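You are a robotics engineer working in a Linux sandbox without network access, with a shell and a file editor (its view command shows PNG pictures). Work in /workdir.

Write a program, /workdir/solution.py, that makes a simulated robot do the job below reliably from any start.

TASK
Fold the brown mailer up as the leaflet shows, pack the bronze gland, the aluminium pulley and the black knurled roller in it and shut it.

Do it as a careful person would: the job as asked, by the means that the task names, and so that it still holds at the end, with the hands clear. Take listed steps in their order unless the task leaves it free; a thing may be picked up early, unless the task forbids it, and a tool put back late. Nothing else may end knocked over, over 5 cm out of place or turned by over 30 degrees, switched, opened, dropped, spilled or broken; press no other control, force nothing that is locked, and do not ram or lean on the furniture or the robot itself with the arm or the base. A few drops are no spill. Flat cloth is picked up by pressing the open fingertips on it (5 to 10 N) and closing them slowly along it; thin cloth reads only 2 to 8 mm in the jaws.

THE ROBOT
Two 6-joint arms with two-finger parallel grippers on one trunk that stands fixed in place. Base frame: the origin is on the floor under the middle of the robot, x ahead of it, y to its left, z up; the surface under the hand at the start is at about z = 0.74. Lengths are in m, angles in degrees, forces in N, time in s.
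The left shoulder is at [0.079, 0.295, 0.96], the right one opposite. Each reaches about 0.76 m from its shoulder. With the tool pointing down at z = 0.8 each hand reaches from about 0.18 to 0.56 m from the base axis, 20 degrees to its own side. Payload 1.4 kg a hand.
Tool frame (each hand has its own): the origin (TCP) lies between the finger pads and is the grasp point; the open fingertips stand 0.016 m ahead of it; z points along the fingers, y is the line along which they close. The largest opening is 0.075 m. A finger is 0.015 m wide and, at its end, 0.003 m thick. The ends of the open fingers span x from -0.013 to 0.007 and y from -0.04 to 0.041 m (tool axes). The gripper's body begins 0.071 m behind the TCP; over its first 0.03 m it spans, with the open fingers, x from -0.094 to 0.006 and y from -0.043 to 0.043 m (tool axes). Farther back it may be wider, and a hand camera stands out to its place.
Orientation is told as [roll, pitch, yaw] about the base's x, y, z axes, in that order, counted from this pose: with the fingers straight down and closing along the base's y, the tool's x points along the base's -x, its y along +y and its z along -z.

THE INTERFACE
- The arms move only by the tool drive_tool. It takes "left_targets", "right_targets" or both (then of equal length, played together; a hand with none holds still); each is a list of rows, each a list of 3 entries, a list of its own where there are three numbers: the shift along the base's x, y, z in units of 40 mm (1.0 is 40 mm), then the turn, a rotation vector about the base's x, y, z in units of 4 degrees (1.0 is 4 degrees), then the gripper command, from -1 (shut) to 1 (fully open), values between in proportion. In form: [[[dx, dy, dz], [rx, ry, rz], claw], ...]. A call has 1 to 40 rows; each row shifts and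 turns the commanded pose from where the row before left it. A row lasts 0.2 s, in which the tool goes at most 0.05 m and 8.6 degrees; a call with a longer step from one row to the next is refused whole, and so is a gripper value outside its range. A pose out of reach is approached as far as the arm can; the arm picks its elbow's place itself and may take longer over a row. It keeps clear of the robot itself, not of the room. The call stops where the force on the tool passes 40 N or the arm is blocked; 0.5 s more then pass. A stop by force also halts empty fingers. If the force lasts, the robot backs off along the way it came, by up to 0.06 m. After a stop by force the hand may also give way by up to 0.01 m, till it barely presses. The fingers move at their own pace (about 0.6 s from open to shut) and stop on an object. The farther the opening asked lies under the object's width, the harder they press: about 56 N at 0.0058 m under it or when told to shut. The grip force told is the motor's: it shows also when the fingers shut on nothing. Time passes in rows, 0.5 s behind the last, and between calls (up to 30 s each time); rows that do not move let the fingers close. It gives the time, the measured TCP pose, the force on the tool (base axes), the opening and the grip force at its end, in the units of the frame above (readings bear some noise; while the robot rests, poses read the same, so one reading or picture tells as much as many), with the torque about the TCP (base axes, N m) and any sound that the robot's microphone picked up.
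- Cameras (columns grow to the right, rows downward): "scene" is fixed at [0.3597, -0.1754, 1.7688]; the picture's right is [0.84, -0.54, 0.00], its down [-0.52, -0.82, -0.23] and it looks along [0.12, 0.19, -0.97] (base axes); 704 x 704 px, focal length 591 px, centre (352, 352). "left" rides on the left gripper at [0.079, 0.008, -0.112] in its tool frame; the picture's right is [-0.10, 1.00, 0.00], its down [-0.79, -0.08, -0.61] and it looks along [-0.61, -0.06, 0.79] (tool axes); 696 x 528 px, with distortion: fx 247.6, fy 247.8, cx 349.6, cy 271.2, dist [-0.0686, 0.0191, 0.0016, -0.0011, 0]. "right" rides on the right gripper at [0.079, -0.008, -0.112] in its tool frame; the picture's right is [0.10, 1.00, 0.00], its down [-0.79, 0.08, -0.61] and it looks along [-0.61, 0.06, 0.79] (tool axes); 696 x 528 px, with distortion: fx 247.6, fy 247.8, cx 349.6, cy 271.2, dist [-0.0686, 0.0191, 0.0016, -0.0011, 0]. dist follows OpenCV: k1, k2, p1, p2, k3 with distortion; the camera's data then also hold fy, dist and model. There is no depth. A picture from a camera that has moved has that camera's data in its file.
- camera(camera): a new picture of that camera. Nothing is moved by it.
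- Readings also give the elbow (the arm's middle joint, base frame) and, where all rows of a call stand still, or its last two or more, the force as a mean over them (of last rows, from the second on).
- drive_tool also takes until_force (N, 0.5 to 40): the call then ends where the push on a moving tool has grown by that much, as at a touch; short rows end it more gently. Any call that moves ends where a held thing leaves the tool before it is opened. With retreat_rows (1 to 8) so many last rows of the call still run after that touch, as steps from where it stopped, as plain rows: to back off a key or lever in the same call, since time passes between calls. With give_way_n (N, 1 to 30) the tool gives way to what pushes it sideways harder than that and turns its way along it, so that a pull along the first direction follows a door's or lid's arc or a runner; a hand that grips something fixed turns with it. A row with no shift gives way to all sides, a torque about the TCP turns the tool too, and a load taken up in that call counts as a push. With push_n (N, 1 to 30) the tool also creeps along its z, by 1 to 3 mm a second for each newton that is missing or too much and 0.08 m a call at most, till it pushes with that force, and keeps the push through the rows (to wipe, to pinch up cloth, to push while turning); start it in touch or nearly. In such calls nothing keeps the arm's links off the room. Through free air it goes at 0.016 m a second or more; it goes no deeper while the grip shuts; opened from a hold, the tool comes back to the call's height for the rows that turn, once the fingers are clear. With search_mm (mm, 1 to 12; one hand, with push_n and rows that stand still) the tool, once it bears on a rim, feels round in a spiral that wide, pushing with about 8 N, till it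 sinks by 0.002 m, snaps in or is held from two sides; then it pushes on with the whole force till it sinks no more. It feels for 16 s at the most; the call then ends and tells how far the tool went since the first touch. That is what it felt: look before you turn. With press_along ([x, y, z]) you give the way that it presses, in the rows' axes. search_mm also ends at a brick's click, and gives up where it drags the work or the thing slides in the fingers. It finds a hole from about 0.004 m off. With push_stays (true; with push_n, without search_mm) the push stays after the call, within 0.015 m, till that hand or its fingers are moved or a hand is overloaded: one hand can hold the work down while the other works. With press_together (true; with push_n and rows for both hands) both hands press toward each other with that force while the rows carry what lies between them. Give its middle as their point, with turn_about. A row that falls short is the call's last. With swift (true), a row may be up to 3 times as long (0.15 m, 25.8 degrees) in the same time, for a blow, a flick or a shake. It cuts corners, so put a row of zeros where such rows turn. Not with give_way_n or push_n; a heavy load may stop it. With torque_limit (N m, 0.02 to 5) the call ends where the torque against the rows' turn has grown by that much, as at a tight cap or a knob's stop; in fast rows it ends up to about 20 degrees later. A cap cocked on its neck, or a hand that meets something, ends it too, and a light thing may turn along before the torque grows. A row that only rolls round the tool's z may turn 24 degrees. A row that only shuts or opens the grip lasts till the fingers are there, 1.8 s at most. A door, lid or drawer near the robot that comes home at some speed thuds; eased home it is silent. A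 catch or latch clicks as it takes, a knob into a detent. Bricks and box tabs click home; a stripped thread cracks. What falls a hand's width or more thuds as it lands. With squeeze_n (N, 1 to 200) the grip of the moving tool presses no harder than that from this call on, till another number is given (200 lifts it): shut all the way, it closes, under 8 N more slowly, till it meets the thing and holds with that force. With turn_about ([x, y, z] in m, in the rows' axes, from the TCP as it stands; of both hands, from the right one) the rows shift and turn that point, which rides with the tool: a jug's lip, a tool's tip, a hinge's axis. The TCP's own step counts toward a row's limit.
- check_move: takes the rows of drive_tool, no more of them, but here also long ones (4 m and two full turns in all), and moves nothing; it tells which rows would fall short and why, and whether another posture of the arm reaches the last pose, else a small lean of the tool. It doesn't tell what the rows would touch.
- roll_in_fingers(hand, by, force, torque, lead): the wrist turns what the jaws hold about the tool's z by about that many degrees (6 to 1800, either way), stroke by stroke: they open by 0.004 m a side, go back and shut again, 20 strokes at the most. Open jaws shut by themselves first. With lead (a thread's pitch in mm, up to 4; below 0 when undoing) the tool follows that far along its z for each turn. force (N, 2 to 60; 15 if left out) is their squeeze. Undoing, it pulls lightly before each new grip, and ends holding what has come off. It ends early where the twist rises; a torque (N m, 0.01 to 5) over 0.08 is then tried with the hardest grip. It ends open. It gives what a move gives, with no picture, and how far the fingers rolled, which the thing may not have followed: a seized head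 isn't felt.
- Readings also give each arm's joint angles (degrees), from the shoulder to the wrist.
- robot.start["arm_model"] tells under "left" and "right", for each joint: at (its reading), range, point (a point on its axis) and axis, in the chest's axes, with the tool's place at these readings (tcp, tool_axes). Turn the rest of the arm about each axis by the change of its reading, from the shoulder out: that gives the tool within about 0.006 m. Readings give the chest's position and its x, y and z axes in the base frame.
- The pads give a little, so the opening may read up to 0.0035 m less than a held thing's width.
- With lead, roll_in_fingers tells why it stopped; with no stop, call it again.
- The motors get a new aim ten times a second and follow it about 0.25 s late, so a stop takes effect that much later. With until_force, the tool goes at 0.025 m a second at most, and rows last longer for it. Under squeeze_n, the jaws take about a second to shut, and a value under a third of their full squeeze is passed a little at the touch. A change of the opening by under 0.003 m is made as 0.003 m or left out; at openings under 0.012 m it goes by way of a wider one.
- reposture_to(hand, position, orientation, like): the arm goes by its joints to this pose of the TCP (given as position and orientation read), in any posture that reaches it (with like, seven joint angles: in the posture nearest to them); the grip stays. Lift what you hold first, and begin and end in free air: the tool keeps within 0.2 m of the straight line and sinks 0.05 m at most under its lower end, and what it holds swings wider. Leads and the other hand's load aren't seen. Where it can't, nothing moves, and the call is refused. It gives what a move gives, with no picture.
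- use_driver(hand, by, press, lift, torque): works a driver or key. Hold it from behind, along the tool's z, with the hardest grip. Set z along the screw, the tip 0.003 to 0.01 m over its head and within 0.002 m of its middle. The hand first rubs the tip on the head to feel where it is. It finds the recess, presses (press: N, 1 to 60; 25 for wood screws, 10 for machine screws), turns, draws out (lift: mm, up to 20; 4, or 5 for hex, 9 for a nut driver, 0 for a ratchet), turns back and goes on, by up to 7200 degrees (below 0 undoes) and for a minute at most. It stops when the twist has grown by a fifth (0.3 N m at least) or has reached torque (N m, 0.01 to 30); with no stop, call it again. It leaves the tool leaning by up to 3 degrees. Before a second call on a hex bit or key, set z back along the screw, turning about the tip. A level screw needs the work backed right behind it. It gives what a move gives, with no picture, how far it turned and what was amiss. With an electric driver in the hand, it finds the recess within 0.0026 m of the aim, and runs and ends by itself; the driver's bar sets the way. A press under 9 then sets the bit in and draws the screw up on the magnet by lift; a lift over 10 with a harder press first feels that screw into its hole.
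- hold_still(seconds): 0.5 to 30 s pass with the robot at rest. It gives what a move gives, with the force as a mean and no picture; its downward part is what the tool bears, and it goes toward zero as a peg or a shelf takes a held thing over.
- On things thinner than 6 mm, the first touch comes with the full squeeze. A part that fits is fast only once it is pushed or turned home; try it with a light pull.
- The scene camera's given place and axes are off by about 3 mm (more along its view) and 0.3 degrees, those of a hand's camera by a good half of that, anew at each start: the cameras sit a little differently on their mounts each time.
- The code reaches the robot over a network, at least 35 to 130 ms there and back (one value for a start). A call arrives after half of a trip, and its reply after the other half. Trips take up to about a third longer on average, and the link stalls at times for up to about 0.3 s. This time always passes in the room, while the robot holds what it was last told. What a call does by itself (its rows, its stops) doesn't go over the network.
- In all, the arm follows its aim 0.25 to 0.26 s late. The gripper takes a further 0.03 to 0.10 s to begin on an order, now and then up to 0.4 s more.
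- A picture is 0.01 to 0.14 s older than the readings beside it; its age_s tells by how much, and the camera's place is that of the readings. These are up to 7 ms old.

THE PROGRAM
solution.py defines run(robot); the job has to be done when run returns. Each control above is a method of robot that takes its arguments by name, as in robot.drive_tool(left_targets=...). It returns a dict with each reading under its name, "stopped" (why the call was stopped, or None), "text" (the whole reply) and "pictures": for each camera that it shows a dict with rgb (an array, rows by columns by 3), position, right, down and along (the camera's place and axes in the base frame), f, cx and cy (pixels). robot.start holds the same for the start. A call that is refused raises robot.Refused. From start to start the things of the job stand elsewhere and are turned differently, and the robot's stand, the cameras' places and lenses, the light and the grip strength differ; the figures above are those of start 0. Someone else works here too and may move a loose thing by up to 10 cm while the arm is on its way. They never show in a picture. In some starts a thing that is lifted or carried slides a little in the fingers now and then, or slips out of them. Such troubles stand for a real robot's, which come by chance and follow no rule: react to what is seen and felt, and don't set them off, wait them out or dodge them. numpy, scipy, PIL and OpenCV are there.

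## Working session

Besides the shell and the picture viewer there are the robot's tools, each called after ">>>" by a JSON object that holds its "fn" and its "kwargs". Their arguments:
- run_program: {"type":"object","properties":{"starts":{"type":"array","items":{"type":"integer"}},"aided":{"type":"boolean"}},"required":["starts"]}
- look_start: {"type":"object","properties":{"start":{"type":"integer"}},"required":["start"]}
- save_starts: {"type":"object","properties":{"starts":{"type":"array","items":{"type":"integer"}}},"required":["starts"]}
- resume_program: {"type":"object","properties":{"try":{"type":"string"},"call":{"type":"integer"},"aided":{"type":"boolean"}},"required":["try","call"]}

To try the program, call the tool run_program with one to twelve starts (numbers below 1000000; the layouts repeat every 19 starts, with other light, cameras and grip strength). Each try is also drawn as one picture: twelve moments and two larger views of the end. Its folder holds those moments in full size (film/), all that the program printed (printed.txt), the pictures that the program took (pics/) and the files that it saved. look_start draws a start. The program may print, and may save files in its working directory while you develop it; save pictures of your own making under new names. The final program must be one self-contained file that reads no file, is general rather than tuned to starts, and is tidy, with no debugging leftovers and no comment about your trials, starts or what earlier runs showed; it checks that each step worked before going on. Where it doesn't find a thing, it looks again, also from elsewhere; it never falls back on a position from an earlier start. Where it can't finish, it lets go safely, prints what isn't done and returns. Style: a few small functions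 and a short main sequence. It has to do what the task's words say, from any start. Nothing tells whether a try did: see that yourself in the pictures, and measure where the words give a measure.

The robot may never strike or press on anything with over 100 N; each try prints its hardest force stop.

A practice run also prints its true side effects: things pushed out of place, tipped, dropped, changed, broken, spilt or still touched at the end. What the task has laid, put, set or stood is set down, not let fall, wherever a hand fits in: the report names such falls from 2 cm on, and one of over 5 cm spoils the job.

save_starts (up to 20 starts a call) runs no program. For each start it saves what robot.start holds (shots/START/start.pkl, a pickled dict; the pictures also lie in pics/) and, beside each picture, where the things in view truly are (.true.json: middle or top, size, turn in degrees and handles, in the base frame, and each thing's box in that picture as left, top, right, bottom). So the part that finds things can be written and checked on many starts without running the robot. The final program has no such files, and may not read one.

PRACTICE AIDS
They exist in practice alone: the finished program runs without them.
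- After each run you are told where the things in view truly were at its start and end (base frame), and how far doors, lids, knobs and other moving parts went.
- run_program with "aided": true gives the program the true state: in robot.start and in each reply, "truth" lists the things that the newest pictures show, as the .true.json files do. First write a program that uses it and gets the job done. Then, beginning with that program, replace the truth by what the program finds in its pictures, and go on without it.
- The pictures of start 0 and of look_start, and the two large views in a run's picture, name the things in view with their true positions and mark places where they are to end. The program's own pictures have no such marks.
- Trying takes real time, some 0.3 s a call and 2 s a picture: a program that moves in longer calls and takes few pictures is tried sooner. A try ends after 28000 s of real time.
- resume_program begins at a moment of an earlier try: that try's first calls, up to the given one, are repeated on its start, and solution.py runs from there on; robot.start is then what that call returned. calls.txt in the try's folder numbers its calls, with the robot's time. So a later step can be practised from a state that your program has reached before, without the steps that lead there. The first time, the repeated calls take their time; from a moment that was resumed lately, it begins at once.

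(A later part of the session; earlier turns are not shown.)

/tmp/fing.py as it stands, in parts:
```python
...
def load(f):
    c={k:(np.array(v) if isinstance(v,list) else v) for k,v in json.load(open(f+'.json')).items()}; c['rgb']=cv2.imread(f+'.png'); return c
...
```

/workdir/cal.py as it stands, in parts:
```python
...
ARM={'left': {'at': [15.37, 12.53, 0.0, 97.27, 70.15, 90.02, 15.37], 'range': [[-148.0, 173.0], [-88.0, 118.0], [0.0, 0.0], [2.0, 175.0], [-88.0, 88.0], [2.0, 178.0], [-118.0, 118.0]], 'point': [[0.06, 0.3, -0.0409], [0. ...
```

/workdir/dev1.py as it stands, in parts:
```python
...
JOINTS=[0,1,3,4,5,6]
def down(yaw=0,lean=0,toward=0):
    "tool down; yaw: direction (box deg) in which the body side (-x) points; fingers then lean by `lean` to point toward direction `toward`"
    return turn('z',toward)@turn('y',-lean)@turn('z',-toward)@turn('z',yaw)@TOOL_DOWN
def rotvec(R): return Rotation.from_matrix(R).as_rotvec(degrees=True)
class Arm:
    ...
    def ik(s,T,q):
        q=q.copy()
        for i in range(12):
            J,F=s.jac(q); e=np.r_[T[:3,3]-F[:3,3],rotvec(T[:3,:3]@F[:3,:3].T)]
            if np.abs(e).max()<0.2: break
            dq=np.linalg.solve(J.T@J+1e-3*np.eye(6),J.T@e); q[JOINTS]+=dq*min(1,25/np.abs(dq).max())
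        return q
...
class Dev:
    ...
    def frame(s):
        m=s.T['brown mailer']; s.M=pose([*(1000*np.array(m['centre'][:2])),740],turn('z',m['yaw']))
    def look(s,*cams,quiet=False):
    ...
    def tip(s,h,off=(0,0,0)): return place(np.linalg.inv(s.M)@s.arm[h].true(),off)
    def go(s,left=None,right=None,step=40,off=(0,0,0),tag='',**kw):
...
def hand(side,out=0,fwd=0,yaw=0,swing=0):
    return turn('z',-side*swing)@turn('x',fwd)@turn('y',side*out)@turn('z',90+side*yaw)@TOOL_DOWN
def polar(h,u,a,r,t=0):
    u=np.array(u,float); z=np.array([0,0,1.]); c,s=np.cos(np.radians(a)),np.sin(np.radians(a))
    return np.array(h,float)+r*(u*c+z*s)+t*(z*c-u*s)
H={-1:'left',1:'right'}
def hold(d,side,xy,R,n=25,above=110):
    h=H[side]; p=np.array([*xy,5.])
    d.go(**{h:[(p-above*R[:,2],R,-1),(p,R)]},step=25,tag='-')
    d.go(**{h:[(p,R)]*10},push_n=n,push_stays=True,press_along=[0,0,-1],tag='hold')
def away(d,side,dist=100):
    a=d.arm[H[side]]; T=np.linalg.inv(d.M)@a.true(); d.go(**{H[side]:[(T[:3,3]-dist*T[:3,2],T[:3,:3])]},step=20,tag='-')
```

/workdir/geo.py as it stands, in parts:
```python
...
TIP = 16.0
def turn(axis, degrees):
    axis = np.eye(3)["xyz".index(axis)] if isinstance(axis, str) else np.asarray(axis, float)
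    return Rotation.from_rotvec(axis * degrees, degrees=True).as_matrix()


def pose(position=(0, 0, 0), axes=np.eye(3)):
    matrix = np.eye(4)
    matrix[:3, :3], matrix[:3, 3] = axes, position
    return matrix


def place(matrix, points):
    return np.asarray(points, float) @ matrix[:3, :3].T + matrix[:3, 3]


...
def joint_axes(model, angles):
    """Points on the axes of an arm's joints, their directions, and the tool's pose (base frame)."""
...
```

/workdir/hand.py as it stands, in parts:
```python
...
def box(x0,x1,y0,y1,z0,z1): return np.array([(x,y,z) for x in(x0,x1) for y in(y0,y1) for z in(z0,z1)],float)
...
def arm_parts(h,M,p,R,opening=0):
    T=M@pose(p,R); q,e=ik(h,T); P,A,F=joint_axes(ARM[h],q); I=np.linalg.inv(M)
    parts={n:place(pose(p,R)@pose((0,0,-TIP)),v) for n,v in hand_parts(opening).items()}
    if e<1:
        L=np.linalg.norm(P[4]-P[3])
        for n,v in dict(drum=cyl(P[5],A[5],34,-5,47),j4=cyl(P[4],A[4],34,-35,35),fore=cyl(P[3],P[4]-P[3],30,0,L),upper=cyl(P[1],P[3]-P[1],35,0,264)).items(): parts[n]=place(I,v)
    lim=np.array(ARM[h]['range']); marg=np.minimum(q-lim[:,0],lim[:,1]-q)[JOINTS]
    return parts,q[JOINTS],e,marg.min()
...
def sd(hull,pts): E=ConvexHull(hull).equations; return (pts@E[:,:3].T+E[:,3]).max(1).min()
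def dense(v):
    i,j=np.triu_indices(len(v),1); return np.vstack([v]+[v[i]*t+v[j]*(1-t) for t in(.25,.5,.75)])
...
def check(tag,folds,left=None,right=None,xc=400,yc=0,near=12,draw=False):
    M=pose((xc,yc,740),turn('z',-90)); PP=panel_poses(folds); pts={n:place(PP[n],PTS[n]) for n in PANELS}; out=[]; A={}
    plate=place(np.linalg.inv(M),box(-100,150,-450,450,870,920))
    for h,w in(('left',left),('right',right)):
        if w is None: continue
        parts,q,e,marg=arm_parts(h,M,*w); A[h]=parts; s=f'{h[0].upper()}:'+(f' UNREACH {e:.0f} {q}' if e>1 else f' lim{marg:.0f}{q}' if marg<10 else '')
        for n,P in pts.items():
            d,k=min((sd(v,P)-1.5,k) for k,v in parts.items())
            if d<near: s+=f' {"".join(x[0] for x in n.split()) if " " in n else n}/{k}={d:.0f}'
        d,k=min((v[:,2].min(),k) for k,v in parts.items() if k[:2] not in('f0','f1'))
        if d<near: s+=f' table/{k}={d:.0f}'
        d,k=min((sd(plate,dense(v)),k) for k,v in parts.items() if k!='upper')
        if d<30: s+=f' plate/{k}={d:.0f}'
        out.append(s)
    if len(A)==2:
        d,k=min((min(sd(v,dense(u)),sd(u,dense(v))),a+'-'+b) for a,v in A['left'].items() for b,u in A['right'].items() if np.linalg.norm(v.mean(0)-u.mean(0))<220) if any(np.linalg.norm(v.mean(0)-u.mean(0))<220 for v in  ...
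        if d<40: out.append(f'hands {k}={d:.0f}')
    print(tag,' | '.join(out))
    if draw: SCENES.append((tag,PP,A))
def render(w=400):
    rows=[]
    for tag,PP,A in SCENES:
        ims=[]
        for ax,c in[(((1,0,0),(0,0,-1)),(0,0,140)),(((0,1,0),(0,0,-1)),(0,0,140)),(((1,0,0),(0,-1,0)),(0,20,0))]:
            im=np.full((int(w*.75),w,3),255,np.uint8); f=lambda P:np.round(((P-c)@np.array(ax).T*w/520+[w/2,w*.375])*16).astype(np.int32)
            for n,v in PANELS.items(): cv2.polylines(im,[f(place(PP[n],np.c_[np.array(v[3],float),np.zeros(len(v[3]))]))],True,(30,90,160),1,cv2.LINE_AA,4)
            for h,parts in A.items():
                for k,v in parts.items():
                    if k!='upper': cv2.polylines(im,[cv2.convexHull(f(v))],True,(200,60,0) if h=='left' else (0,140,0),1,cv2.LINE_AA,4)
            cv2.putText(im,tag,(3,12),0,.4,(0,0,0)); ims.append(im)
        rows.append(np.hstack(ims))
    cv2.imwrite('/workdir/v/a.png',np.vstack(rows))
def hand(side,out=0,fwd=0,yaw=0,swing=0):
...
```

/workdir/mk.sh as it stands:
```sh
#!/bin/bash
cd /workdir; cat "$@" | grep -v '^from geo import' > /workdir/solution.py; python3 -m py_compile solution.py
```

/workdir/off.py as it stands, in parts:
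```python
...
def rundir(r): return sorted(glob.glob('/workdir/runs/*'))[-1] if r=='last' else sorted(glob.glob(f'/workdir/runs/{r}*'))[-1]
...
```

>>> {"fn": "run_program", "kwargs": {"starts": [16], "aided": true}}

```text
start 16: the program ran to its end; ended at 29 s after 31 calls; force stops 0; side effects: none; picture: runs/012_start16/film.png
truly, at the start (base frame, m): brown mailer middle [0.313, 0.054, 0.741], turned -97.0 degrees; bronze gland middle [0.54, 0.201, 0.748], turned 119.0 degrees; brown mailer inside top [0.317, 0.054, 0.743], turned -97.0 degrees; aluminium pulley middle [0.314, 0.379, 0.748], turned 23.0 degrees; black knurled roller middle [0.449, -0.222, 0.748], turned 167.0 degrees; brown mailer left wall top middle [0.334, 0.221, 0.741], turned to 0.0 degrees (shut 90.0, open 0.0); brown mailer left outer wall middle [0.329, 0.184, 0.741], turned to -0.0 degrees (shut 90.0, open 0.0); brown mailer left inner wall middle [0.338, 0.256, 0.741], turned to 0.0 degrees (shut 90.0, open 0.0); brown mailer left back ear middle [0.413, 0.161, 0.741], turned to 0.0 degrees (shut 90.0, open 0.0); brown mailer left front ear middle [0.243, 0.183, 0.741], turned to -0.0 degrees (shut 90.0, open 0.0); brown mailer right outer wall middle [0.297, -0.076, 0.741], turned to -0.0 degrees (shut 90.0, open 0.0); brown mailer right front ear middle [0.213, -0.053, 0.741], turned to -0.0 degrees (shut 90.0, open 0.0); brown mailer right wall top middle [0.292, -0.113, 0.741], turned to 0.0 degrees (shut 90.0, open 0.0); brown mailer front wall middle [0.227, 0.065, 0.741], turned to 0.0 degrees (shut 90.0, open 0.0); brown mailer right inner wall middle [0.288, -0.148, 0.741], turned to 0.0 degrees (shut 90.0, open 0.0); brown mailer right back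 ear middle [0.383, -0.075, 0.741], turned to 0.0 degrees (shut 90.0, open 0.0)
truly, at the end (base frame, m): brown mailer middle [0.299, 0.047, 0.742], turned -92.0 degrees; bronze gland middle [0.54, 0.201, 0.748], turned 119.0 degrees; brown mailer inside top [0.303, 0.047, 0.743], turned -92.0 degrees; aluminium pulley middle [0.314, 0.379, 0.748], turned 23.0 degrees; black knurled roller middle [0.449, -0.222, 0.748], turned 167.0 degrees; brown mailer right front ear middle [0.209, -0.068, 0.742], turned to 0.0 degrees (shut 90.0, open 0.0); brown mailer front wall middle [0.212, 0.051, 0.742], turned to 0.0 degrees (shut 90.0, open 0.0); brown mailer right outer wall middle [0.294, -0.084, 0.742], turned to 0.0 degrees (shut 90.0, open 0.0); brown mailer left inner wall middle [0.307, 0.251, 0.742], turned to 0.0 degrees (shut 90.0, open 0.0); brown mailer left wall top middle [0.305, 0.215, 0.742], turned to 0.0 degrees (shut 90.0, open 0.0); brown mailer left outer wall middle [0.304, 0.179, 0.742], turned to -0.0 degrees (shut 90.0, open 0.0); brown mailer right wall top middle [0.292, -0.12, 0.742], turned to 0.0 degrees (shut 90.0, open 0.0); brown mailer left back ear middle [0.389, 0.163, 0.742], turned to 0.0 degrees (shut 90.0, open 0.0); brown mailer left front ear middle [0.218, 0.169, 0.742], turned to 0.0 degrees (shut 90.0, open 0.0); brown mailer right inner wall middle [0.291, -0.156, 0.742], turned to 0.0 degrees (shut 90.0, open 0.0); brown mailer right back ear middle [0.38, -0.075, 0.742], turned to 0.0 degrees (shut 90.0, open 0.0)
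truly, parts that move: brown mailer left wall top turns from 90 (shut) to 0 (open) degrees: 0 at the start, 0 to 0 on the way, 0 at the end; brown mailer left outer wall turns from 90 (shut) to 0 (open) degrees: -0 at the start, -0 to -0 on the way, -0 at the end; brown mailer left inner wall turns from 90 (shut) to 0 (open) degrees: 0 at the start, 0 to 0 on the way, 0 at the end; brown mailer left back ear turns from 90 (shut) to 0 (open) degrees: 0 at the start, 0 to 0 on the way, 0 at the end; brown mailer left front ear turns from 90 (shut) to 0 (open) degrees: -0 at the start, -0 to -0 on the way, 0 at the end; brown mailer right outer wall turns from 90 (shut) to 0 (open) degrees: -0 at the start, -0 to -0 on the way, 0 at the end; brown mailer right front ear turns from 90 (shut) to 0 (open) degrees: -0 at the start, -0 to -0 on the way, 0 at the end; brown mailer right wall top turns from 90 (shut) to 0 (open) degrees: 0 at the start, 0 to 0 on the way, 0 at the end
- r [ 77.3 -58.8  85.6] F[ 0.2 -0.7  2. ] o0 right hand out of reach, approached as far as the arm can: row 13 (row 13: the arm would meet the robot's body; short by 0.007 m and 0.0 degrees)
hold r [ 76.7 -60.5  26.6] F[0.7 0.2 1.7] o0
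 l [-108.1  121.9    0.6] F[ 0.3 -0.5  0.2] o0
  LOOK [0. 0.] -97.0 tilt 0 
 l [-106.1  105.6    1.8] F[0.2 2.1 0.8] o0
a=15 l [-109.8   92.1   22.6] F[-0.6  0.5  0.3] o0
  LOOK [  9. -13.] -92.0 tilt 0 
a=30 l [-107.8   85.    32.9] F[-0.2 -0.  -0.1] o0
  LOOK [  9. -13.] -92.0 tilt 0 
a=45 l [-107.5   77.1   42.1] F[ 0.1  1.5 -0.8] o0
  LOOK [  9. -13.] -92.0 tilt 0 
a=60 l [-107.3   66.2   48.6] F[0.8 1.5 0.3] o0
  LOOK [  9. -13.] -92.0 tilt 0 
a=75 l [-107.5   52.5   51.2] F[ 0.6  1.9 -1.7] o0
  LOOK [  9. -13.] -92.0 tilt 0 
a=90 l [-106.2   41.2   54.4] F[0.3 0.9 1.1] o0
  LOOK [  9. -13.] -92.0 tilt 0 
a=105 l [-107.6   30.5   50. ] F[-0.2  1.6  1.2] o0 left hand out of reach, approached as far as the arm can: row 6 (row 6: joint 4 at its end (1 is at the shoulder); short by 0.004 m and 2.0 degrees)
  LOOK [  9. -13.] -92.0 tilt 0 
- l [-164.5  -16.5   82.1] F[-0.6  0.7 -1.4] o0 left hand out of reach, approached as far as the arm can: row 6 (row 6: joint 3, 6 at its end (1 is at the shoulder); short by 0.019 m and 0.0 degrees)
  LOOK [  9. -13.] -92.0 tilt 0
```

```bash
cd /workdir; cat > e.py <<'E'
import pickle,re
def run(robot):
    d=Dev(robot,16); rng=np.random.default_rng(0); out=[]
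    M=pose((0,0,740),turn('z',-90))
    def probe(h,T0,T1,n=30):
        a=d.arm[h]; P=lambda T:T@pose((0,0,-TIP)); A,B,C=P(a.cmd),P(T0),P(T1)
        rows=[[list((B[:3,3]-A[:3,3])/40),list(rotvec(B[:3,:3]@A[:3,:3].T)/4),-1]]+[[list((C[:3,3]-B[:3,3])/40/n),[0,0,0],-1]]*n
        r=robot.check_move(**{h+'_targets':rows}); return r['text']
    d.go(left=[([-350,50,250],down(90),-1)],right=[([80,100,200],down(90),-1)],tag='-'); d.go(right=[([80,100,200],down(90),-1)]*3,tag='-')
    for i in range(70):
        R=hand(1,rng.uniform(-10,70),rng.uniform(-20,40),rng.choice([0,0,45,90,90]),0); X=rng.uniform(-80,330); z=rng.choice([5,5,60,130,200])
        T0,T1=M@pose((X,440,z),R),M@pose((X,140,z),R); t=probe('right',T0,T1); out.append(('body',T0,T1,t))
        if i<2: print(t[:600])
    for k in range(4):
        RL=hand(-1,rng.uniform(0,40),rng.uniform(0,30),rng.choice([0,90]),0)
        d.go(left=[([-60,90,60],RL)],right=[([280,100,200],down(90))],tag='-'); d.go(left=[([-60,90,60],RL)]*3,tag='-')
        for i in range(8):
            R=hand(1,rng.uniform(0,40),rng.uniform(0,30),rng.choice([0,90]),0); Y=rng.uniform(370,450); z=rng.choice([5,60,130])
            T0,T1=M@pose((200,Y,z),R),M@pose((-100,Y,z),R); out.append(('hand',T0,T1,probe('right',T0,T1),d.arm['left'].read))
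    pickle.dump(out,open('probe.pkl','wb'))
E
./mk.sh geo.py fit0.py cal.py dev1.py e.py
```

```text
(no output)
```

>>> {"fn": "run_program", "kwargs": {"starts": [16]}}

```text
start 16: the program crashed; ended at 0 s after 1 calls; force stops 0; side effects: none; picture: runs/013_start16/film.png
truly, at the start (base frame, m): brown mailer middle [0.313, 0.054, 0.741], turned -97.0 degrees; bronze gland middle [0.54, 0.201, 0.748], turned 119.0 degrees; brown mailer inside top [0.317, 0.054, 0.743], turned -97.0 degrees; aluminium pulley middle [0.314, 0.379, 0.748], turned 23.0 degrees; black knurled roller middle [0.449, -0.222, 0.748], turned 167.0 degrees; brown mailer left wall top middle [0.334, 0.221, 0.741], turned to 0.0 degrees (shut 90.0, open 0.0); brown mailer left outer wall middle [0.329, 0.184, 0.741], turned to -0.0 degrees (shut 90.0, open 0.0); brown mailer left inner wall middle [0.338, 0.256, 0.741], turned to 0.0 degrees (shut 90.0, open 0.0); brown mailer left back ear middle [0.413, 0.161, 0.741], turned to 0.0 degrees (shut 90.0, open 0.0); brown mailer left front ear middle [0.243, 0.183, 0.741], turned to -0.0 degrees (shut 90.0, open 0.0); brown mailer right outer wall middle [0.297, -0.076, 0.741], turned to -0.0 degrees (shut 90.0, open 0.0); brown mailer right front ear middle [0.213, -0.053, 0.741], turned to -0.0 degrees (shut 90.0, open 0.0); brown mailer right wall top middle [0.292, -0.113, 0.741], turned to 0.0 degrees (shut 90.0, open 0.0); brown mailer front wall middle [0.227, 0.065, 0.741], turned to 0.0 degrees (shut 90.0, open 0.0); brown mailer right inner wall middle [0.288, -0.148, 0.741], turned to 0.0 degrees (shut 90.0, open 0.0); brown mailer right back ear middle [0.383, -0.075, 0.741], turned to 0.0 degrees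 (shut 90.0, open 0.0)
truly, at the end (base frame, m): brown mailer middle [0.313, 0.054, 0.741], turned -97.0 degrees; bronze gland middle [0.54, 0.201, 0.748], turned 119.0 degrees; brown mailer inside top [0.317, 0.054, 0.743], turned -97.0 degrees; aluminium pulley middle [0.314, 0.379, 0.748], turned 23.0 degrees; black knurled roller middle [0.449, -0.222, 0.748], turned 167.0 degrees; brown mailer left wall top middle [0.334, 0.221, 0.741], turned to 0.0 degrees (shut 90.0, open 0.0); brown mailer left outer wall middle [0.329, 0.184, 0.741], turned to -0.0 degrees (shut 90.0, open 0.0); brown mailer left inner wall middle [0.338, 0.256, 0.741], turned to 0.0 degrees (shut 90.0, open 0.0); brown mailer left back ear middle [0.413, 0.161, 0.741], turned to 0.0 degrees (shut 90.0, open 0.0); brown mailer left front ear middle [0.243, 0.183, 0.741], turned to -0.0 degrees (shut 90.0, open 0.0); brown mailer right outer wall middle [0.297, -0.076, 0.741], turned to -0.0 degrees (shut 90.0, open 0.0); brown mailer right front ear middle [0.213, -0.053, 0.741], turned to -0.0 degrees (shut 90.0, open 0.0); brown mailer right wall top middle [0.292, -0.113, 0.741], turned to 0.0 degrees (shut 90.0, open 0.0); brown mailer front wall middle [0.227, 0.065, 0.741], turned to 0.0 degrees (shut 90.0, open 0.0); brown mailer right inner wall middle [0.288, -0.148, 0.741], turned to 0.0 degrees (shut 90.0, open 0.0); brown mailer right back ear middle [0.383, -0.075, 0.741], turned to 0.0 degrees (shut 90.0, open 0.0)
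truly, parts that move: brown mailer left wall top turns from 90 (shut) to 0 (open) degrees: 0 at the start, 0 to 0 on the way, 0 at the end; brown mailer left outer wall turns from 90 (shut) to 0 (open) degrees: -0 at the start, -0 to -0 on the way, -0 at the end; brown mailer left inner wall turns from 90 (shut) to 0 (open) degrees: 0 at the start, 0 to 0 on the way, 0 at the end; brown mailer left back ear turns from 90 (shut) to 0 (open) degrees: 0 at the start, 0 to 0 on the way, 0 at the end; brown mailer left front ear turns from 90 (shut) to 0 (open) degrees: -0 at the start, -0 to -0 on the way, -0 at the end; brown mailer right outer wall turns from 90 (shut) to 0 (open) degrees: -0 at the start, -0 to -0 on the way, -0 at the end; brown mailer right front ear turns from 90 (shut) to 0 (open) degrees: -0 at the start, -0 to -0 on the way, -0 at the end; brown mailer right wall top turns from 90 (shut) to 0 (open) degrees: 0 at the start, 0 to 0 on the way, 0 at the end
Traceback (most recent call last):
  File "solution.py", line 264, in run
    d=Dev(robot,16); rng=np.random.default_rng(0); out=[]
  File "solution.py", line 202, in __init__
    if 'brown mailer' not in s.T: s.look(quiet=True)
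                                  ~~~~~~^^^^^^^^^^^^
  File "solution.py", line 216, in look
    m=s.T['brown mailer']; A={}
      ~~~^^^^^^^^^^^^^^^^
KeyError: 'brown mailer'
```

>>> {"fn": "run_program", "kwargs": {"starts": [16], "aided": true}}

```text
start 16: the program ran to its end; ended at 25 s after 112 calls; force stops 0; side effects: none; picture: runs/014_start16/film.png
truly, at the start (base frame, m): brown mailer middle [0.313, 0.054, 0.741], turned -97.0 degrees; bronze gland middle [0.54, 0.201, 0.748], turned 119.0 degrees; brown mailer inside top [0.317, 0.054, 0.743], turned -97.0 degrees; aluminium pulley middle [0.314, 0.379, 0.748], turned 23.0 degrees; black knurled roller middle [0.449, -0.222, 0.748], turned 167.0 degrees; brown mailer left wall top middle [0.334, 0.221, 0.741], turned to 0.0 degrees (shut 90.0, open 0.0); brown mailer left outer wall middle [0.329, 0.184, 0.741], turned to -0.0 degrees (shut 90.0, open 0.0); brown mailer left inner wall middle [0.338, 0.256, 0.741], turned to 0.0 degrees (shut 90.0, open 0.0); brown mailer left back ear middle [0.413, 0.161, 0.741], turned to 0.0 degrees (shut 90.0, open 0.0); brown mailer left front ear middle [0.243, 0.183, 0.741], turned to -0.0 degrees (shut 90.0, open 0.0); brown mailer right outer wall middle [0.297, -0.076, 0.741], turned to -0.0 degrees (shut 90.0, open 0.0); brown mailer right front ear middle [0.213, -0.053, 0.741], turned to -0.0 degrees (shut 90.0, open 0.0); brown mailer right wall top middle [0.292, -0.113, 0.741], turned to 0.0 degrees (shut 90.0, open 0.0); brown mailer front wall middle [0.227, 0.065, 0.741], turned to 0.0 degrees (shut 90.0, open 0.0); brown mailer right inner wall middle [0.288, -0.148, 0.741], turned to 0.0 degrees (shut 90.0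, open 0.0); brown mailer right back ear middle [0.383, -0.075, 0.741], turned to 0.0 degrees (shut 90.0, open 0.0)
truly, at the end (base frame, m): brown mailer middle [0.313, 0.054, 0.741], turned -97.0 degrees; bronze gland middle [0.54, 0.201, 0.748], turned 119.0 degrees; brown mailer inside top [0.317, 0.054, 0.743], turned -97.0 degrees; aluminium pulley middle [0.314, 0.379, 0.748], turned 23.0 degrees; black knurled roller middle [0.449, -0.222, 0.748], turned 167.0 degrees; brown mailer left back ear middle [0.413, 0.161, 0.741], turned to 0.0 degrees (shut 90.0, open 0.0); brown mailer back wall middle [0.4, 0.043, 0.741], turned to -0.0 degrees (shut 90.0, open 0.0); brown mailer left lid wing middle [0.498, 0.143, 0.741], turned to 0.0 degrees (shut 90.0, open 0.0); brown mailer left outer wall middle [0.329, 0.184, 0.741], turned to -0.0 degrees (shut 90.0, open 0.0); brown mailer lid middle [0.484, 0.032, 0.741], turned to -0.0 degrees (shut 90.0, open 0.0); brown mailer left wall top middle [0.334, 0.221, 0.741], turned to 0.0 degrees (shut 90.0, open 0.0); brown mailer left inner wall middle [0.338, 0.256, 0.741], turned to 0.0 degrees (shut 90.0, open 0.0); brown mailer left front ear middle [0.243, 0.183, 0.741], turned to -0.0 degrees (shut 90.0, open 0.0); brown mailer front wall middle [0.227, 0.065, 0.741], turned to 0.0 degrees (shut 90.0, open 0.0); brown mailer tuck flap middle [0.565, 0.022, 0.741], turned to -0.0 degrees (shut 90.0, open 0.0); brown mailer right back ear middle [0.383, -0.075, 0.741], turned to 0.0 degrees (shut 90.0, open 0.0)
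truly, parts that move: brown mailer left wall top turns from 90 (shut) to 0 (open) degrees: 0 at the start, 0 to 0 on the way, 0 at the end; brown mailer left outer wall turns from 90 (shut) to 0 (open) degrees: -0 at the start, -0 to -0 on the way, -0 at the end; brown mailer left inner wall turns from 90 (shut) to 0 (open) degrees: 0 at the start, 0 to 0 on the way, 0 at the end; brown mailer left back ear turns from 90 (shut) to 0 (open) degrees: 0 at the start, 0 to 0 on the way, 0 at the end; brown mailer left front ear turns from 90 (shut) to 0 (open) degrees: -0 at the start, -0 to -0 on the way, -0 at the end; brown mailer right outer wall turns from 90 (shut) to 0 (open) degrees: -0 at the start, -0 to -0 on the way, -0 at the end; brown mailer right front ear turns from 90 (shut) to 0 (open) degrees: -0 at the start, -0 to -0 on the way, -0 at the end; brown mailer right wall top turns from 90 (shut) to 0 (open) degrees: 0 at the start, 0 to 0 on the way, 0 at the end
- l [-348.4   47.5  248.3] F[ 1.3 -2.6 -1.2] o0 r [ 81.3  86.8 200.8] F[ 1.5 -1.9 -0.6] o0 right hand out of reach, approached as far as the arm can: row 6 (row 6: joint 4 at its end (1 is at the shoulder); short by 0.012 m and 1.0 degrees)
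right hand would fall short: row 19, 20, 21, 22, 23, 24, 25, 26, 27, 28, 29, 30, 31 (row 19: the arm would meet the robot's body; short by 0.012 m and 0.0 degrees; no clear posture reaches the last pose from here)
right hand would fall short: row 21, 22, 23, 24, 25, 26, 27, 28, 29, 30, 31 (row 21: the arm would meet the robot's body; short by 0.008 m and 0.0 degrees; no clear posture reaches the last pose from here)
```

```bash
cd /workdir; cat > /tmp/p.py <<'E'
import sys; sys.path.insert(0,'/workdir')
from off import *; import re
from hand import *
D=pickle.load(open(rundir('014')+'/probe.pkl','rb')); I=np.eye(4); rows=[]
for o in D:
    m=re.search(r'\(row (\d+): ([^;]*); short by ([\d.]+)',o[3])
    if not m: continue
    k=int(m[1]); T0,T1=o[1],o[2]; u=(T1-T0)[:3,3]/30; p=T0[:3,3]+(k-1)*u-u/10*1000*float(m[3])
    if 'meet' not in m[2] or k<3: 
        if o[0]=='hand': print(m[2])
        continue
    parts,q,e,_=arm_parts('right',I,p,T0[:3,:3])
    if o[0]=='body': rows.append((p,{k:dense(v) for k,v in parts.items() if k!='upper'}))
    else:
        L=arm_parts('left',I,o[4][:3,3],o[4][:3,:3])[0]
        d=sorted((round(min(sd(v,dense(u)),sd(u,dense(v)))),a+'|'+b) for a,v in L.items() for b,u in parts.items() if np.linalg.norm(v.mean(0)-u.mean(0))<200); print(m[2][14:],d[:2],end='; ')
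print(len(rows))
from scipy.optimize import least_squares
def dist(x,parts):
    return min((np.hypot(np.maximum(v[:,0]-x[0],0),np.maximum(np.maximum(x[1]-v[:,2],v[:,2]-x[2]),0)).min(),k) for k,v in parts.items())
r=least_squares(lambda x:[dist(x,p)[0]-x[3] for _,p in rows],[150,870,920,20],loss='soft_l1',f_scale=3); print(r.x)
print([(round(dist(r.x,p)[0]-r.x[3]),dist(r.x,p)[1]) for _,p in rows])
E
python3 /tmp/p.py
```

```text
meet the other arm [(-12, 'body|f2+'), (-12, 'body|f3+')]; meet the other arm [(1, 'f1+|body'), (1, 'f2+|body')]; meet the other arm [(-12, 'f3+|body'), (-12, 'f4+|body')]; meet the other arm [(-15, 'body|body'), (-15, 'body|f4+')]; meet the other arm [(-14, 'body|f2+'), (-12, 'body|f2-')]; meet the other arm [(-13, 'f3+|body'), (-13, 'f4+|body')]; meet the other arm [(3, 'drum|body'), (8, 'drum|f4+')]; meet the other arm [(-5, 'f3+|body'), (-2, 'f3-|body')]; meet the other arm [(4, 'drum|body'), (8, 'drum|f3+')]; meet the other arm [(9, 'f3+|body'), (9, 'f4+|body')]; meet the other arm [(3, 'drum|body'), (11, 'body|f2+')]; meet the other arm [(2, 'body|f3-'), (2, 'body|f4-')]; meet the other arm [(-8, 'body|f4-'), (-6, 'body|f4+')]; meet the other arm [(-12, 'body|body'), (-9, 'f4+|body')]; joint 4 at its end (1 is at the shoulder)
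meet the other arm [(-2, 'f1-|body'), (1, 'f0-|f3+')]; the arm can't take that pose from this posture
the arm can't take that pose from this posture
meet the other arm [(-5, 'f1-|f4-'), (-4, 'f1-|f3+')]; meet the other arm [(-5, 'f1-|body'), (-4, 'f1-|f4+')]; 38
[212. 737. 994.   0.]
[(0, 'cam'), (0, 'body'), (0, 'body'), (0, 'body'), (0, 'cam'), (0, 'body'), (0, 'body'), (0, 'cam'), (0, 'body'), (0, 'body'), (0, 'body'), (0, 'body'), (0, 'cam'), (0, 'body'), (0, 'body'), (0, 'body'), (0, 'f0+'), (0, 'cam'), (0, 'cam'), (0, 'body'), (0, 'body'), (0, 'body'), (0, 'body'), (0, 'cam'), (0, 'cam'), (0, 'body'), (0, 'body'), (0, 'body'), (0, 'cam'), (0, 'cam'), (0, 'body'), (0, 'body'), (0, 'cam'), (0, 'body'), (0, 'cam'), (0, 'cam'), (0, 'body'), (0, 'f1+')]
```

```bash
cd /workdir; cat >> /tmp/p.py <<'E'
import matplotlib; matplotlib.use('Agg'); import matplotlib.pyplot as plt
fig,ax=plt.subplots(1,2,figsize=(13,6))
for p,parts in rows:
    V=np.vstack(list(parts.values())); V=V[V[:,2]<1000]; k=min(parts,key=lambda k:np.where(parts[k][:,2]<1000,parts[k][:,0],999).min())
    i=V[:,0].argmin(); ax[0].plot(V[i,1],V[i,0],'o'); ax[0].text(V[i,1],V[i,0],f'{k} {V[i,2]:.0f}',fontsize=7)
    zs=np.arange(740,1100,10); V=np.vstack(list(parts.values())); ax[1].plot([V[abs(V[:,2]-z)<6,0].min() if (abs(V[:,2]-z)<6).any() else np.nan for z in zs],zs,lw=.6)
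ax[1].set_xlim(60,260); plt.savefig('/workdir/v/a.png',dpi=90)
E
python3 /tmp/p.py >/dev/null || python3 -c "import matplotlib"
```

```text
Traceback (most recent call last):
  File "/tmp/p.py", line 23, in <module>
    import matplotlib; matplotlib.use('Agg'); import matplotlib.pyplot as plt
    ^^^^^^^^^^^^^^^^^
ModuleNotFoundError: No module named 'matplotlib'
Traceback (most recent call last):
  File "<string>", line 1, in <module>
    import matplotlib
ModuleNotFoundError: No module named 'matplotlib'
```

```bash
cd /workdir; sed -i '/^import matplotlib/,$d' /tmp/p.py; cat >> /tmp/p.py <<'E'
print('@@')
out=[]
for p,parts in rows:
    k=min(parts,key=lambda k:np.where(parts[k][:,2]<960,parts[k][:,0],999).min()); V=parts[k]; V=V[V[:,2]<960]; i=V[:,0].argmin(); out.append((round(V[i,2]),round(V[i,0]),round(V[i,1]),k))
print(sorted(out))
E
python3 /tmp/p.py | sed -n '/@@/,$p'
```

```text
@@
[(757, 131, -234, 'cam'), (774, 119, -97, 'cam'), (775, 118, -341, 'cam'), (803, 175, -207, 'cam'), (809, 173, -201, 'cam'), (812, 176, -105, 'cam'), (813, 174, -210, 'cam'), (814, 171, -215, 'cam'), (815, 179, -62, 'cam'), (820, 176, -130, 'cam'), (828, 162, -384, 'cam'), (829, 168, -197, 'body'), (832, 179, -90, 'cam'), (842, 178, -32, 'cam'), (845, 174, -135, 'cam'), (850, 166, -256, 'cam'), (868, 156, -114, 'body'), (870, 160, -368, 'cam'), (870, 160, -132, 'f0-'), (889, 152, -53, 'body'), (903, 106, -64, 'cam'), (918, 150, -157, 'j4'), (920, 140, -232, 'body'), (922, 150, -69, 'body'), (925, 77, -350, 'cam'), (947, 141, -307, 'f3+'), (956, 133, -210, 'j4'), (957, 129, -37, 'j4'), (957, 136, 0, 'drum'), (957, 147, -307, 'motor'), (957, 165, -323, 'f1+'), (957, 216, -317, 'f1+'), (957, 271, -251, 'f1+'), (958, 108, -177, 'j4'), (958, 135, -250, 'body'), (960, 76, -169, 'body'),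 (960, 125, 57, 'f1-'), (960, 259, -316, 'f1-')]
```

```bash
cd /workdir; python3 - <<'E'
s=open('hand.py').read()
s=s.replace("plate=place(np.linalg.inv(M),box(-100,150,-450,450,870,920))","plate=place(np.linalg.inv(M),box(-100,178,-450,450,800,890)); trunk=place(np.linalg.inv(M),box(-100,150,-200,200,890,1200))")
s=s.replace("(sd(plate,dense(v)),k) for","(min(sd(plate,dense(v)),sd(trunk,dense(v))),k) for").replace("if d<30: s+=f' plate","if d<25: s+=f' plate").replace("if d<40: out.append","if d<20: out.append")
open('hand.py','w').write(s)
E
cat >> dev1.py <<'E'
def slide(d,goal,pts=((-80,-15),(80,-15)),press=20,out=25):
    "goal (x,y,yaw) base"
    G=np.linalg.inv(d.M)@pose((*goal[:2],740),turn('z',goal[2])); R=[hand(s,out,0,90) for s in(-1,1)]
    A=[np.array([*p,0.]) for p in pts]; B=[place(G,p) for p in A]; up=lambda z:np.array([0,0,z])
    lag=[(b-a)/max(np.linalg.norm(b-a),1)*min(9,np.linalg.norm(b-a)) for a,b in zip(A,B)]
    d.go(**{H[s]:[(A[i]-110*R[i][:,2],R[i],-1),(A[i]+up(12),R[i])] for i,s in enumerate((-1,1))},step=25,tag='-')
    d.go(**{H[s]:[(A[i]+up(-press),R[i]),(B[i]+lag[i]+up(-press),R[i]),(B[i]+up(-press),R[i]),(B[i]+up(15),R[i])] for i,s in enumerate((-1,1))},step=10,tag='slide')
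    d.go(**{H[s]:[(B[i]-110*R[i][:,2],R[i])] for i,s in enumerate((-1,1))},step=25,tag='-')
    d.look('left','right','scene'); d.frame(); print(d.T['brown mailer']['centre'])
E
cat > e.py <<'E'
def back_lift(d):
    hold(d,1,(25,-10),hand(1,30,0,90),above=70)
    R=hand(-1,0,3,90); h=(-108,54,0); u=(0,1,0)
    d.go(left=[([-135,131,120],R,-1),([-135,131,12],R)],tag='-')
    d.go(left=[([-135,129,-3],R),([-120,123,-3],R),([-104,120,-3],R)],step=4); d.look('left')
    d.go(left=[([-106,94,-3],R)],step=5)
    Rf=lambda a:hand(-1,np.interp(a,[20,80],[0,25]),np.interp(a,[0,35,106],[3,3,58]),90)
    C=lambda a:(polar(h,u,a,66-np.interp(a,[0,50,100],[26,18,12]),np.interp(a,[0,8],[0,14])),Rf(a))
    for a in range(0,70,15):
        d.go(left=[C(a+5),C(a+10),C(a+15)],step=5,tag=f'a={a+15}'); d.look('left','right')
    away(d,-1,60); d.look('left','right','scene'); away(d,1,80); d.frame()
def run(robot):
    d=Dev(robot,16)
    back_lift(d); slide(d,(380,0,-90))
E
./mk.sh geo.py fit0.py cal.py dev1.py e.py
```

```text
(no output)
```

>>> {"fn": "run_program", "kwargs": {"starts": [16], "aided": true}}

```text
start 16: the program ran to its end; ended at 37 s after 32 calls; force stops 1, the hardest at 40 N; side effects: none; picture: runs/015_start16/film.png
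truly, at the start (base frame, m): brown mailer middle [0.313, 0.054, 0.741], turned -97.0 degrees; bronze gland middle [0.54, 0.201, 0.748], turned 119.0 degrees; brown mailer inside top [0.317, 0.054, 0.743], turned -97.0 degrees; aluminium pulley middle [0.314, 0.379, 0.748], turned 23.0 degrees; black knurled roller middle [0.449, -0.222, 0.748], turned 167.0 degrees; brown mailer left wall top middle [0.334, 0.221, 0.741], turned to 0.0 degrees (shut 90.0, open 0.0); brown mailer left outer wall middle [0.329, 0.184, 0.741], turned to -0.0 degrees (shut 90.0, open 0.0); brown mailer left inner wall middle [0.338, 0.256, 0.741], turned to 0.0 degrees (shut 90.0, open 0.0); brown mailer left back ear middle [0.413, 0.161, 0.741], turned to 0.0 degrees (shut 90.0, open 0.0); brown mailer left front ear middle [0.243, 0.183, 0.741], turned to -0.0 degrees (shut 90.0, open 0.0); brown mailer right outer wall middle [0.297, -0.076, 0.741], turned to -0.0 degrees (shut 90.0, open 0.0); brown mailer right front ear middle [0.213, -0.053, 0.741], turned to -0.0 degrees (shut 90.0, open 0.0); brown mailer right wall top middle [0.292, -0.113, 0.741], turned to 0.0 degrees (shut 90.0, open 0.0); brown mailer front wall middle [0.227, 0.065, 0.741], turned to 0.0 degrees (shut 90.0, open 0.0); brown mailer right inner wall middle [0.288, -0.148, 0.741], turned to 0.0 degrees (shut 90.0, open 0.0); brown mailer right back ear middle [0.383, -0.075, 0.741], turned to 0.0 degrees (shut 90.0, open 0.0)
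truly, at the end (base frame, m): brown mailer middle [0.344, 0.047, 0.742], turned -97.0 degrees; bronze gland middle [0.542, 0.207, 0.748], turned 123.0 degrees; brown mailer inside top [0.348, 0.046, 0.743], turned -97.0 degrees; aluminium pulley middle [0.314, 0.379, 0.748], turned 23.0 degrees; black knurled roller middle [0.449, -0.222, 0.748], turned 167.0 degrees; brown mailer right wall top middle [0.325, -0.12, 0.742], turned to 0.0 degrees (shut 90.0, open 0.0); brown mailer right inner wall middle [0.321, -0.156, 0.742], turned to 0.0 degrees (shut 90.0, open 0.0); brown mailer left outer wall middle [0.358, 0.177, 0.741], turned to -0.0 degrees (shut 90.0, open 0.0); brown mailer right outer wall middle [0.329, -0.084, 0.741], turned to -0.0 degrees (shut 90.0, open 0.0); brown mailer right back ear middle [0.415, -0.081, 0.742], turned to 0.2 degrees (shut 90.0, open 0.0); brown mailer left back ear middle [0.442, 0.155, 0.742], turned to 0.1 degrees (shut 90.0, open 0.0); brown mailer left wall top middle [0.363, 0.213, 0.741], turned to 0.0 degrees (shut 90.0, open 0.0); brown mailer left front ear middle [0.272, 0.174, 0.742], turned to 0.1 degrees (shut 90.0, open 0.0); brown mailer back wall middle [0.43, 0.037, 0.742], turned to 1.1 degrees (shut 90.0, open 0.0); brown mailer left inner wall middle [0.367, 0.249, 0.742], turned to 0.0 degrees (shut 90.0, open 0.0); brown mailer right front ear middle [0.245, -0.062, 0.742], turned to 0.3 degrees (shut 90.0, open 0.0)
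truly, parts that move: brown mailer left wall top turns from 90 (shut) to 0 (open) degrees: 0 at the start, 0 to 0 on the way, 0 at the end; brown mailer left outer wall turns from 90 (shut) to 0 (open) degrees: -0 at the start, -0.1 to -0 on the way, -0 at the end; brown mailer left inner wall turns from 90 (shut) to 0 (open) degrees: 0 at the start, 0 to 0 on the way, 0 at the end; brown mailer left back ear turns from 90 (shut) to 0 (open) degrees: 0 at the start, -0.1 to 0.1 on the way, 0.1 at the end; brown mailer left front ear turns from 90 (shut) to 0 (open) degrees: -0 at the start, -0 to 0.1 on the way, 0.1 at the end; brown mailer right outer wall turns from 90 (shut) to 0 (open) degrees: -0 at the start, -0 to 0.3 on the way, -0 at the end; brown mailer right front ear turns from 90 (shut) to 0 (open) degrees: -0 at the start, -0 to 0.3 on the way, 0.3 at the end; brown mailer right wall top turns from 90 (shut) to 0 (open) degrees: 0 at the start, 0 to 0 on the way, 0 at the end
hold r [16.3 -5.5  6.8] F[10.7 -4.  25.1] o0
 l [-110.7  125.8    0.5] F[-1.5 -1.7  0. ] o0
  LOOK [-10.   5.] -98.0 tilt 0 
 l [-108.7  124.3    2.6] F[-1.5  6.1 -1. ] o0
a=15 l [-110.3   92.5   23.1] F[ 1.4  1.1 -1.3] o0
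  LOOK [-18.   8.] -98.0 tilt 0 B=2 llw=4
a=30 l [-107.9   85.4   33.2] F[ 0.8  1.9 -0.7] o0
  LOOK [-21.   9.] -98.0 tilt 0 B=2 llw=4
a=45 l [-107.8   77.    42. ] F[ 1.2  1.2 -0.1] o0
  LOOK [-21.   9.] -98.0 tilt 0 B=2 llw=4
a=60 l [-107.5   66.1   48. ] F[ 1.   0.5 -0.3] o0
  LOOK [-21.   9.] -98.0 tilt 0 B=2 llw=4
a=75 l [-107.9   52.8   51.4] F[ 0.9  0.3 -0.6] o0
  LOOK [-21.   9.] -98.0 tilt 0 B=2
  LOOK [-21.   9.] -98.0 tilt 0 B=2
  STOP stopped in row 10 (right hand): the force on the tool passed its limit at 40 N (the readings are from after the stop); the commanded pose is now the measured one
- l [-99.3 -16.9  47.6] F[0.6 0.6 0.5] o0 r [102.2 -14.8   8.7] F[ 0.1 -1.1  0.3] o0 stops so far: 1, the hardest at 40 N stopped in row 10 (right hand): the force on the tool passed its limit at 40 N (the readings are from after the stop); the commanded pose is now the measured one
slide l [-17.7  34.8  11.6] F[ 0.2 -0.2 -0.8] o0 r [141.3  61.   13.1] F[-1.2  1.4 -0.9] o0 stops so far: 1, the hardest at 40 N
- l [-57.3  38.5  97.2] F[ 0.8  0.5 -0.7] o0 r [192.9  58.   95.5] F[-1.  -0.2 -0.3] o0 stops so far: 1, the hardest at 40 N
  LOOK [24. 23.] -97.0 tilt 0 B=1
[0.344, 0.047, 0.742]
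```

```bash
cd /workdir; cat > e.py <<'E'
import pickle
def run(robot):
    d=Dev(robot,16); out=[]; a=d.arm['left']
    def rec(): out.append((a.cmd.copy(),a.read.copy(),a.q.copy(),np.array(d.r['left_ft_force']),np.array(d.r['left_moment'])))
    p=np.array([-250,110,0.])
    for R in(hand(-1,0,0,0),hand(-1,30,15,90),hand(-1,35,0,0)):
        d.go(left=[(p+[0,0,60],R,-1),(p+[0,0,3],R)],step=15,tag='-'); rec()
        for o in[(0,0,-15),(0,0,-30),(14,0,-30),(-14,0,-30),(0,14,-30),(0,-14,-30),(0,0,-40)]:
            d.go(left=[(p+o,R)]*3,step=10,tag='-'); rec()
        print(a.force)
        if len(out)<10:
            q=d.tip('right')
            d.go(left=[(p+o,R)],right=[(q+[0,0,40],down(90))],tag='both')
            d.go(left=[(p+o,R)],right=[(q+[0,0,0],down(90))],tag='both')
            robot.camera(camera='left'); r=robot.hold_still(seconds=2); print('still',r['left_ft_force'])
            d.go(right=[(q+[0,0,40],down(90))],tag='r'); print(a.force)
            d.go(left=[(p+o,R)],tag='again')
        d.go(left=[(p+[0,0,60],R)],step=15,tag='up'); a.cmd=a.read.copy()
    pickle.dump(out,open('k.pkl','wb'))
E
./mk.sh geo.py fit0.py cal.py dev1.py e.py
cat > /tmp/k.py <<'E'
import sys; sys.path.insert(0,'/workdir')
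from off import *; from hand import *
np.set_printoptions(precision=2,suppress=True)
D=pickle.load(open(rundir('last')+'/k.pkl','rb')); X=[];T=[]
for cmd,read,q,F,Mo in D:
    qc=ik('left',cmd,q)[0]-ik('left',read,q)[0]; P,A,Tf=joint_axes(ARM['left'],q)
    tau=(np.cross(A,(Tf[:3,3]-P)/1000)@F+A@Mo)[JOINTS]; X.append(np.radians(qc[JOINTS])); T.append(-tau)
X=np.array(X);T=np.array(T)
for j in range(6):
    c=np.polyfit(X[:,j],T[:,j],1); print(j,c,'res',np.std(T[:,j]-np.polyval(c,X[:,j])).round(2),'range',T[:,j].min().round(2),T[:,j].max().round(2))
E
```

```text
(no output)
```

>>> {"fn": "run_program", "kwargs": {"starts": [16], "aided": true}}

```text
start 16: the program ran to its end; ended at 55 s after 33 calls; force stops 0; side effects: none; picture: runs/016_start16/film.png
truly, at the start (base frame, m): brown mailer middle [0.313, 0.054, 0.741], turned -97.0 degrees; bronze gland middle [0.54, 0.201, 0.748], turned 119.0 degrees; brown mailer inside top [0.317, 0.054, 0.743], turned -97.0 degrees; aluminium pulley middle [0.314, 0.379, 0.748], turned 23.0 degrees; black knurled roller middle [0.449, -0.222, 0.748], turned 167.0 degrees; brown mailer left wall top middle [0.334, 0.221, 0.741], turned to 0.0 degrees (shut 90.0, open 0.0); brown mailer left outer wall middle [0.329, 0.184, 0.741], turned to -0.0 degrees (shut 90.0, open 0.0); brown mailer left inner wall middle [0.338, 0.256, 0.741], turned to 0.0 degrees (shut 90.0, open 0.0); brown mailer left back ear middle [0.413, 0.161, 0.741], turned to 0.0 degrees (shut 90.0, open 0.0); brown mailer left front ear middle [0.243, 0.183, 0.741], turned to -0.0 degrees (shut 90.0, open 0.0); brown mailer right outer wall middle [0.297, -0.076, 0.741], turned to -0.0 degrees (shut 90.0, open 0.0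); brown mailer right front ear middle [0.213, -0.053, 0.741], turned to -0.0 degrees (shut 90.0, open 0.0); brown mailer right wall top middle [0.292, -0.113, 0.741], turned to 0.0 degrees (shut 90.0, open 0.0); brown mailer front wall middle [0.227, 0.065, 0.741], turned to 0.0 degrees (shut 90.0, open 0.0); brown mailer right inner wall middle [0.288, -0.148, 0.741], turned to 0.0 degrees (shut 90.0, open 0.0); brown mailer right back ear middle [0.383, -0.075, 0.741], turned to 0.0 degrees (shut 90.0, open 0.0)
truly, at the end (base frame, m): brown mailer middle [0.313, 0.054, 0.741], turned -97.0 degrees; bronze gland middle [0.54, 0.201, 0.748], turned 119.0 degrees; brown mailer inside top [0.317, 0.054, 0.743], turned -97.0 degrees; aluminium pulley middle [0.314, 0.379, 0.748], turned 23.0 degrees; black knurled roller middle [0.449, -0.222, 0.748], turned 167.0 degrees; brown mailer left inner wall middle [0.338, 0.256, 0.741], turned to 0.0 degrees (shut 90.0, open 0.0); brown mailer left wall top middle [0.334, 0.221, 0.741], turned to 0.0 degrees (shut 90.0, open 0.0); brown mailer left back ear middle [0.413, 0.161, 0.741], turned to 0.0 degrees (shut 90.0, open 0.0); brown mailer left lid wing middle [0.498, 0.143, 0.741], turned to 0.0 degrees (shut 90.0, open 0.0); brown mailer left outer wall middle [0.329, 0.184, 0.741], turned to -0.0 degrees (shut 90.0, open 0.0); brown mailer left front ear middle [0.243, 0.183, 0.741], turned to -0.0 degrees (shut 90.0, open 0.0); brown mailer back wall middle [0.4, 0.043, 0.741], turned to -0.0 degrees (shut 90.0, open 0.0); brown mailer right outer wall middle [0.297, -0.076, 0.741], turned to -0.0 degrees (shut 90.0, open 0.0); brown mailer right front ear middle [0.213, -0.053, 0.741], turned to -0.0 degrees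 (shut 90.0, open 0.0); brown mailer lid middle [0.484, 0.032, 0.741], turned to -0.0 degrees (shut 90.0, open 0.0); brown mailer right wall top middle [0.292, -0.113, 0.741], turned to 0.0 degrees (shut 90.0, open 0.0)
truly, parts that move: brown mailer left wall top turns from 90 (shut) to 0 (open) degrees: 0 at the start, 0 to 0 on the way, 0 at the end; brown mailer left outer wall turns from 90 (shut) to 0 (open) degrees: -0 at the start, -0 to -0 on the way, -0 at the end; brown mailer left inner wall turns from 90 (shut) to 0 (open) degrees: 0 at the start, 0 to 0 on the way, 0 at the end; brown mailer left back ear turns from 90 (shut) to 0 (open) degrees: 0 at the start, 0 to 0 on the way, 0 at the end; brown mailer left front ear turns from 90 (shut) to 0 (open) degrees: -0 at the start, -0 to -0 on the way, -0 at the end; brown mailer right outer wall turns from 90 (shut) to 0 (open) degrees: -0 at the start, -0 to -0 on the way, -0 at the end; brown mailer right front ear turns from 90 (shut) to 0 (open) degrees: -0 at the start, -0 to -0 on the way, -0 at the end; brown mailer right wall top turns from 90 (shut) to 0 (open) degrees: 0 at the start, 0 to 0 on the way, 0 at the end
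[-2.2 -0.1 17. ]
both l [-248.2  112.1   -2.3] F[ 0.9 -2.1 17.4] o0 r [ 93.7 -32.9 256. ] F[ 1.1 -0.4 -0.1] o75
both l [-248.2  112.1   -2.3] F[ 0.8 -1.7 17.1] o0 r [ 92.3 -31.8 215.9] F[-0.7 -0.5 -0.3] o75
still [-3.3, -0.2, 16.8]
r r [ 93.2 -33.2 255.2] F[ 2.7 -1.9 -1. ] o75
[-2.6  0.1 16.8]
again l [-248.2  112.1   -2.3] F[-0.3 -2.9 17.3] o0
up l [-248.4  108.1   55.4] F[-0.5  1.5 -0.6] o0
[-11.1   4.7  25.8]
up l [-248.9  110.9   59.4] F[ 0.2 -0.6 -1.2] o0
[-0.8  2.5 10.4]
up l [-248.9  109.4   59.3] F[-0.7 -0.9 -0.4] o0
```

```bash
cd /workdir; python3 /tmp/k.py
```

```text
0 [56.68  0.17] res 0.29 range -0.71 2.99
1 [71.54  0.06] res 0.67 range 0.02 7.4
2 [23.51  0.44] res 0.81 range -0.55 2.98
3 [ 8.37 -0.05] res 0.31 range -1.61 0.1
4 [9.58 0.08] res 0.13 range -0.35 1.02
5 [ 2.3  -0.09] res 0.07 range -0.26 0.06
```

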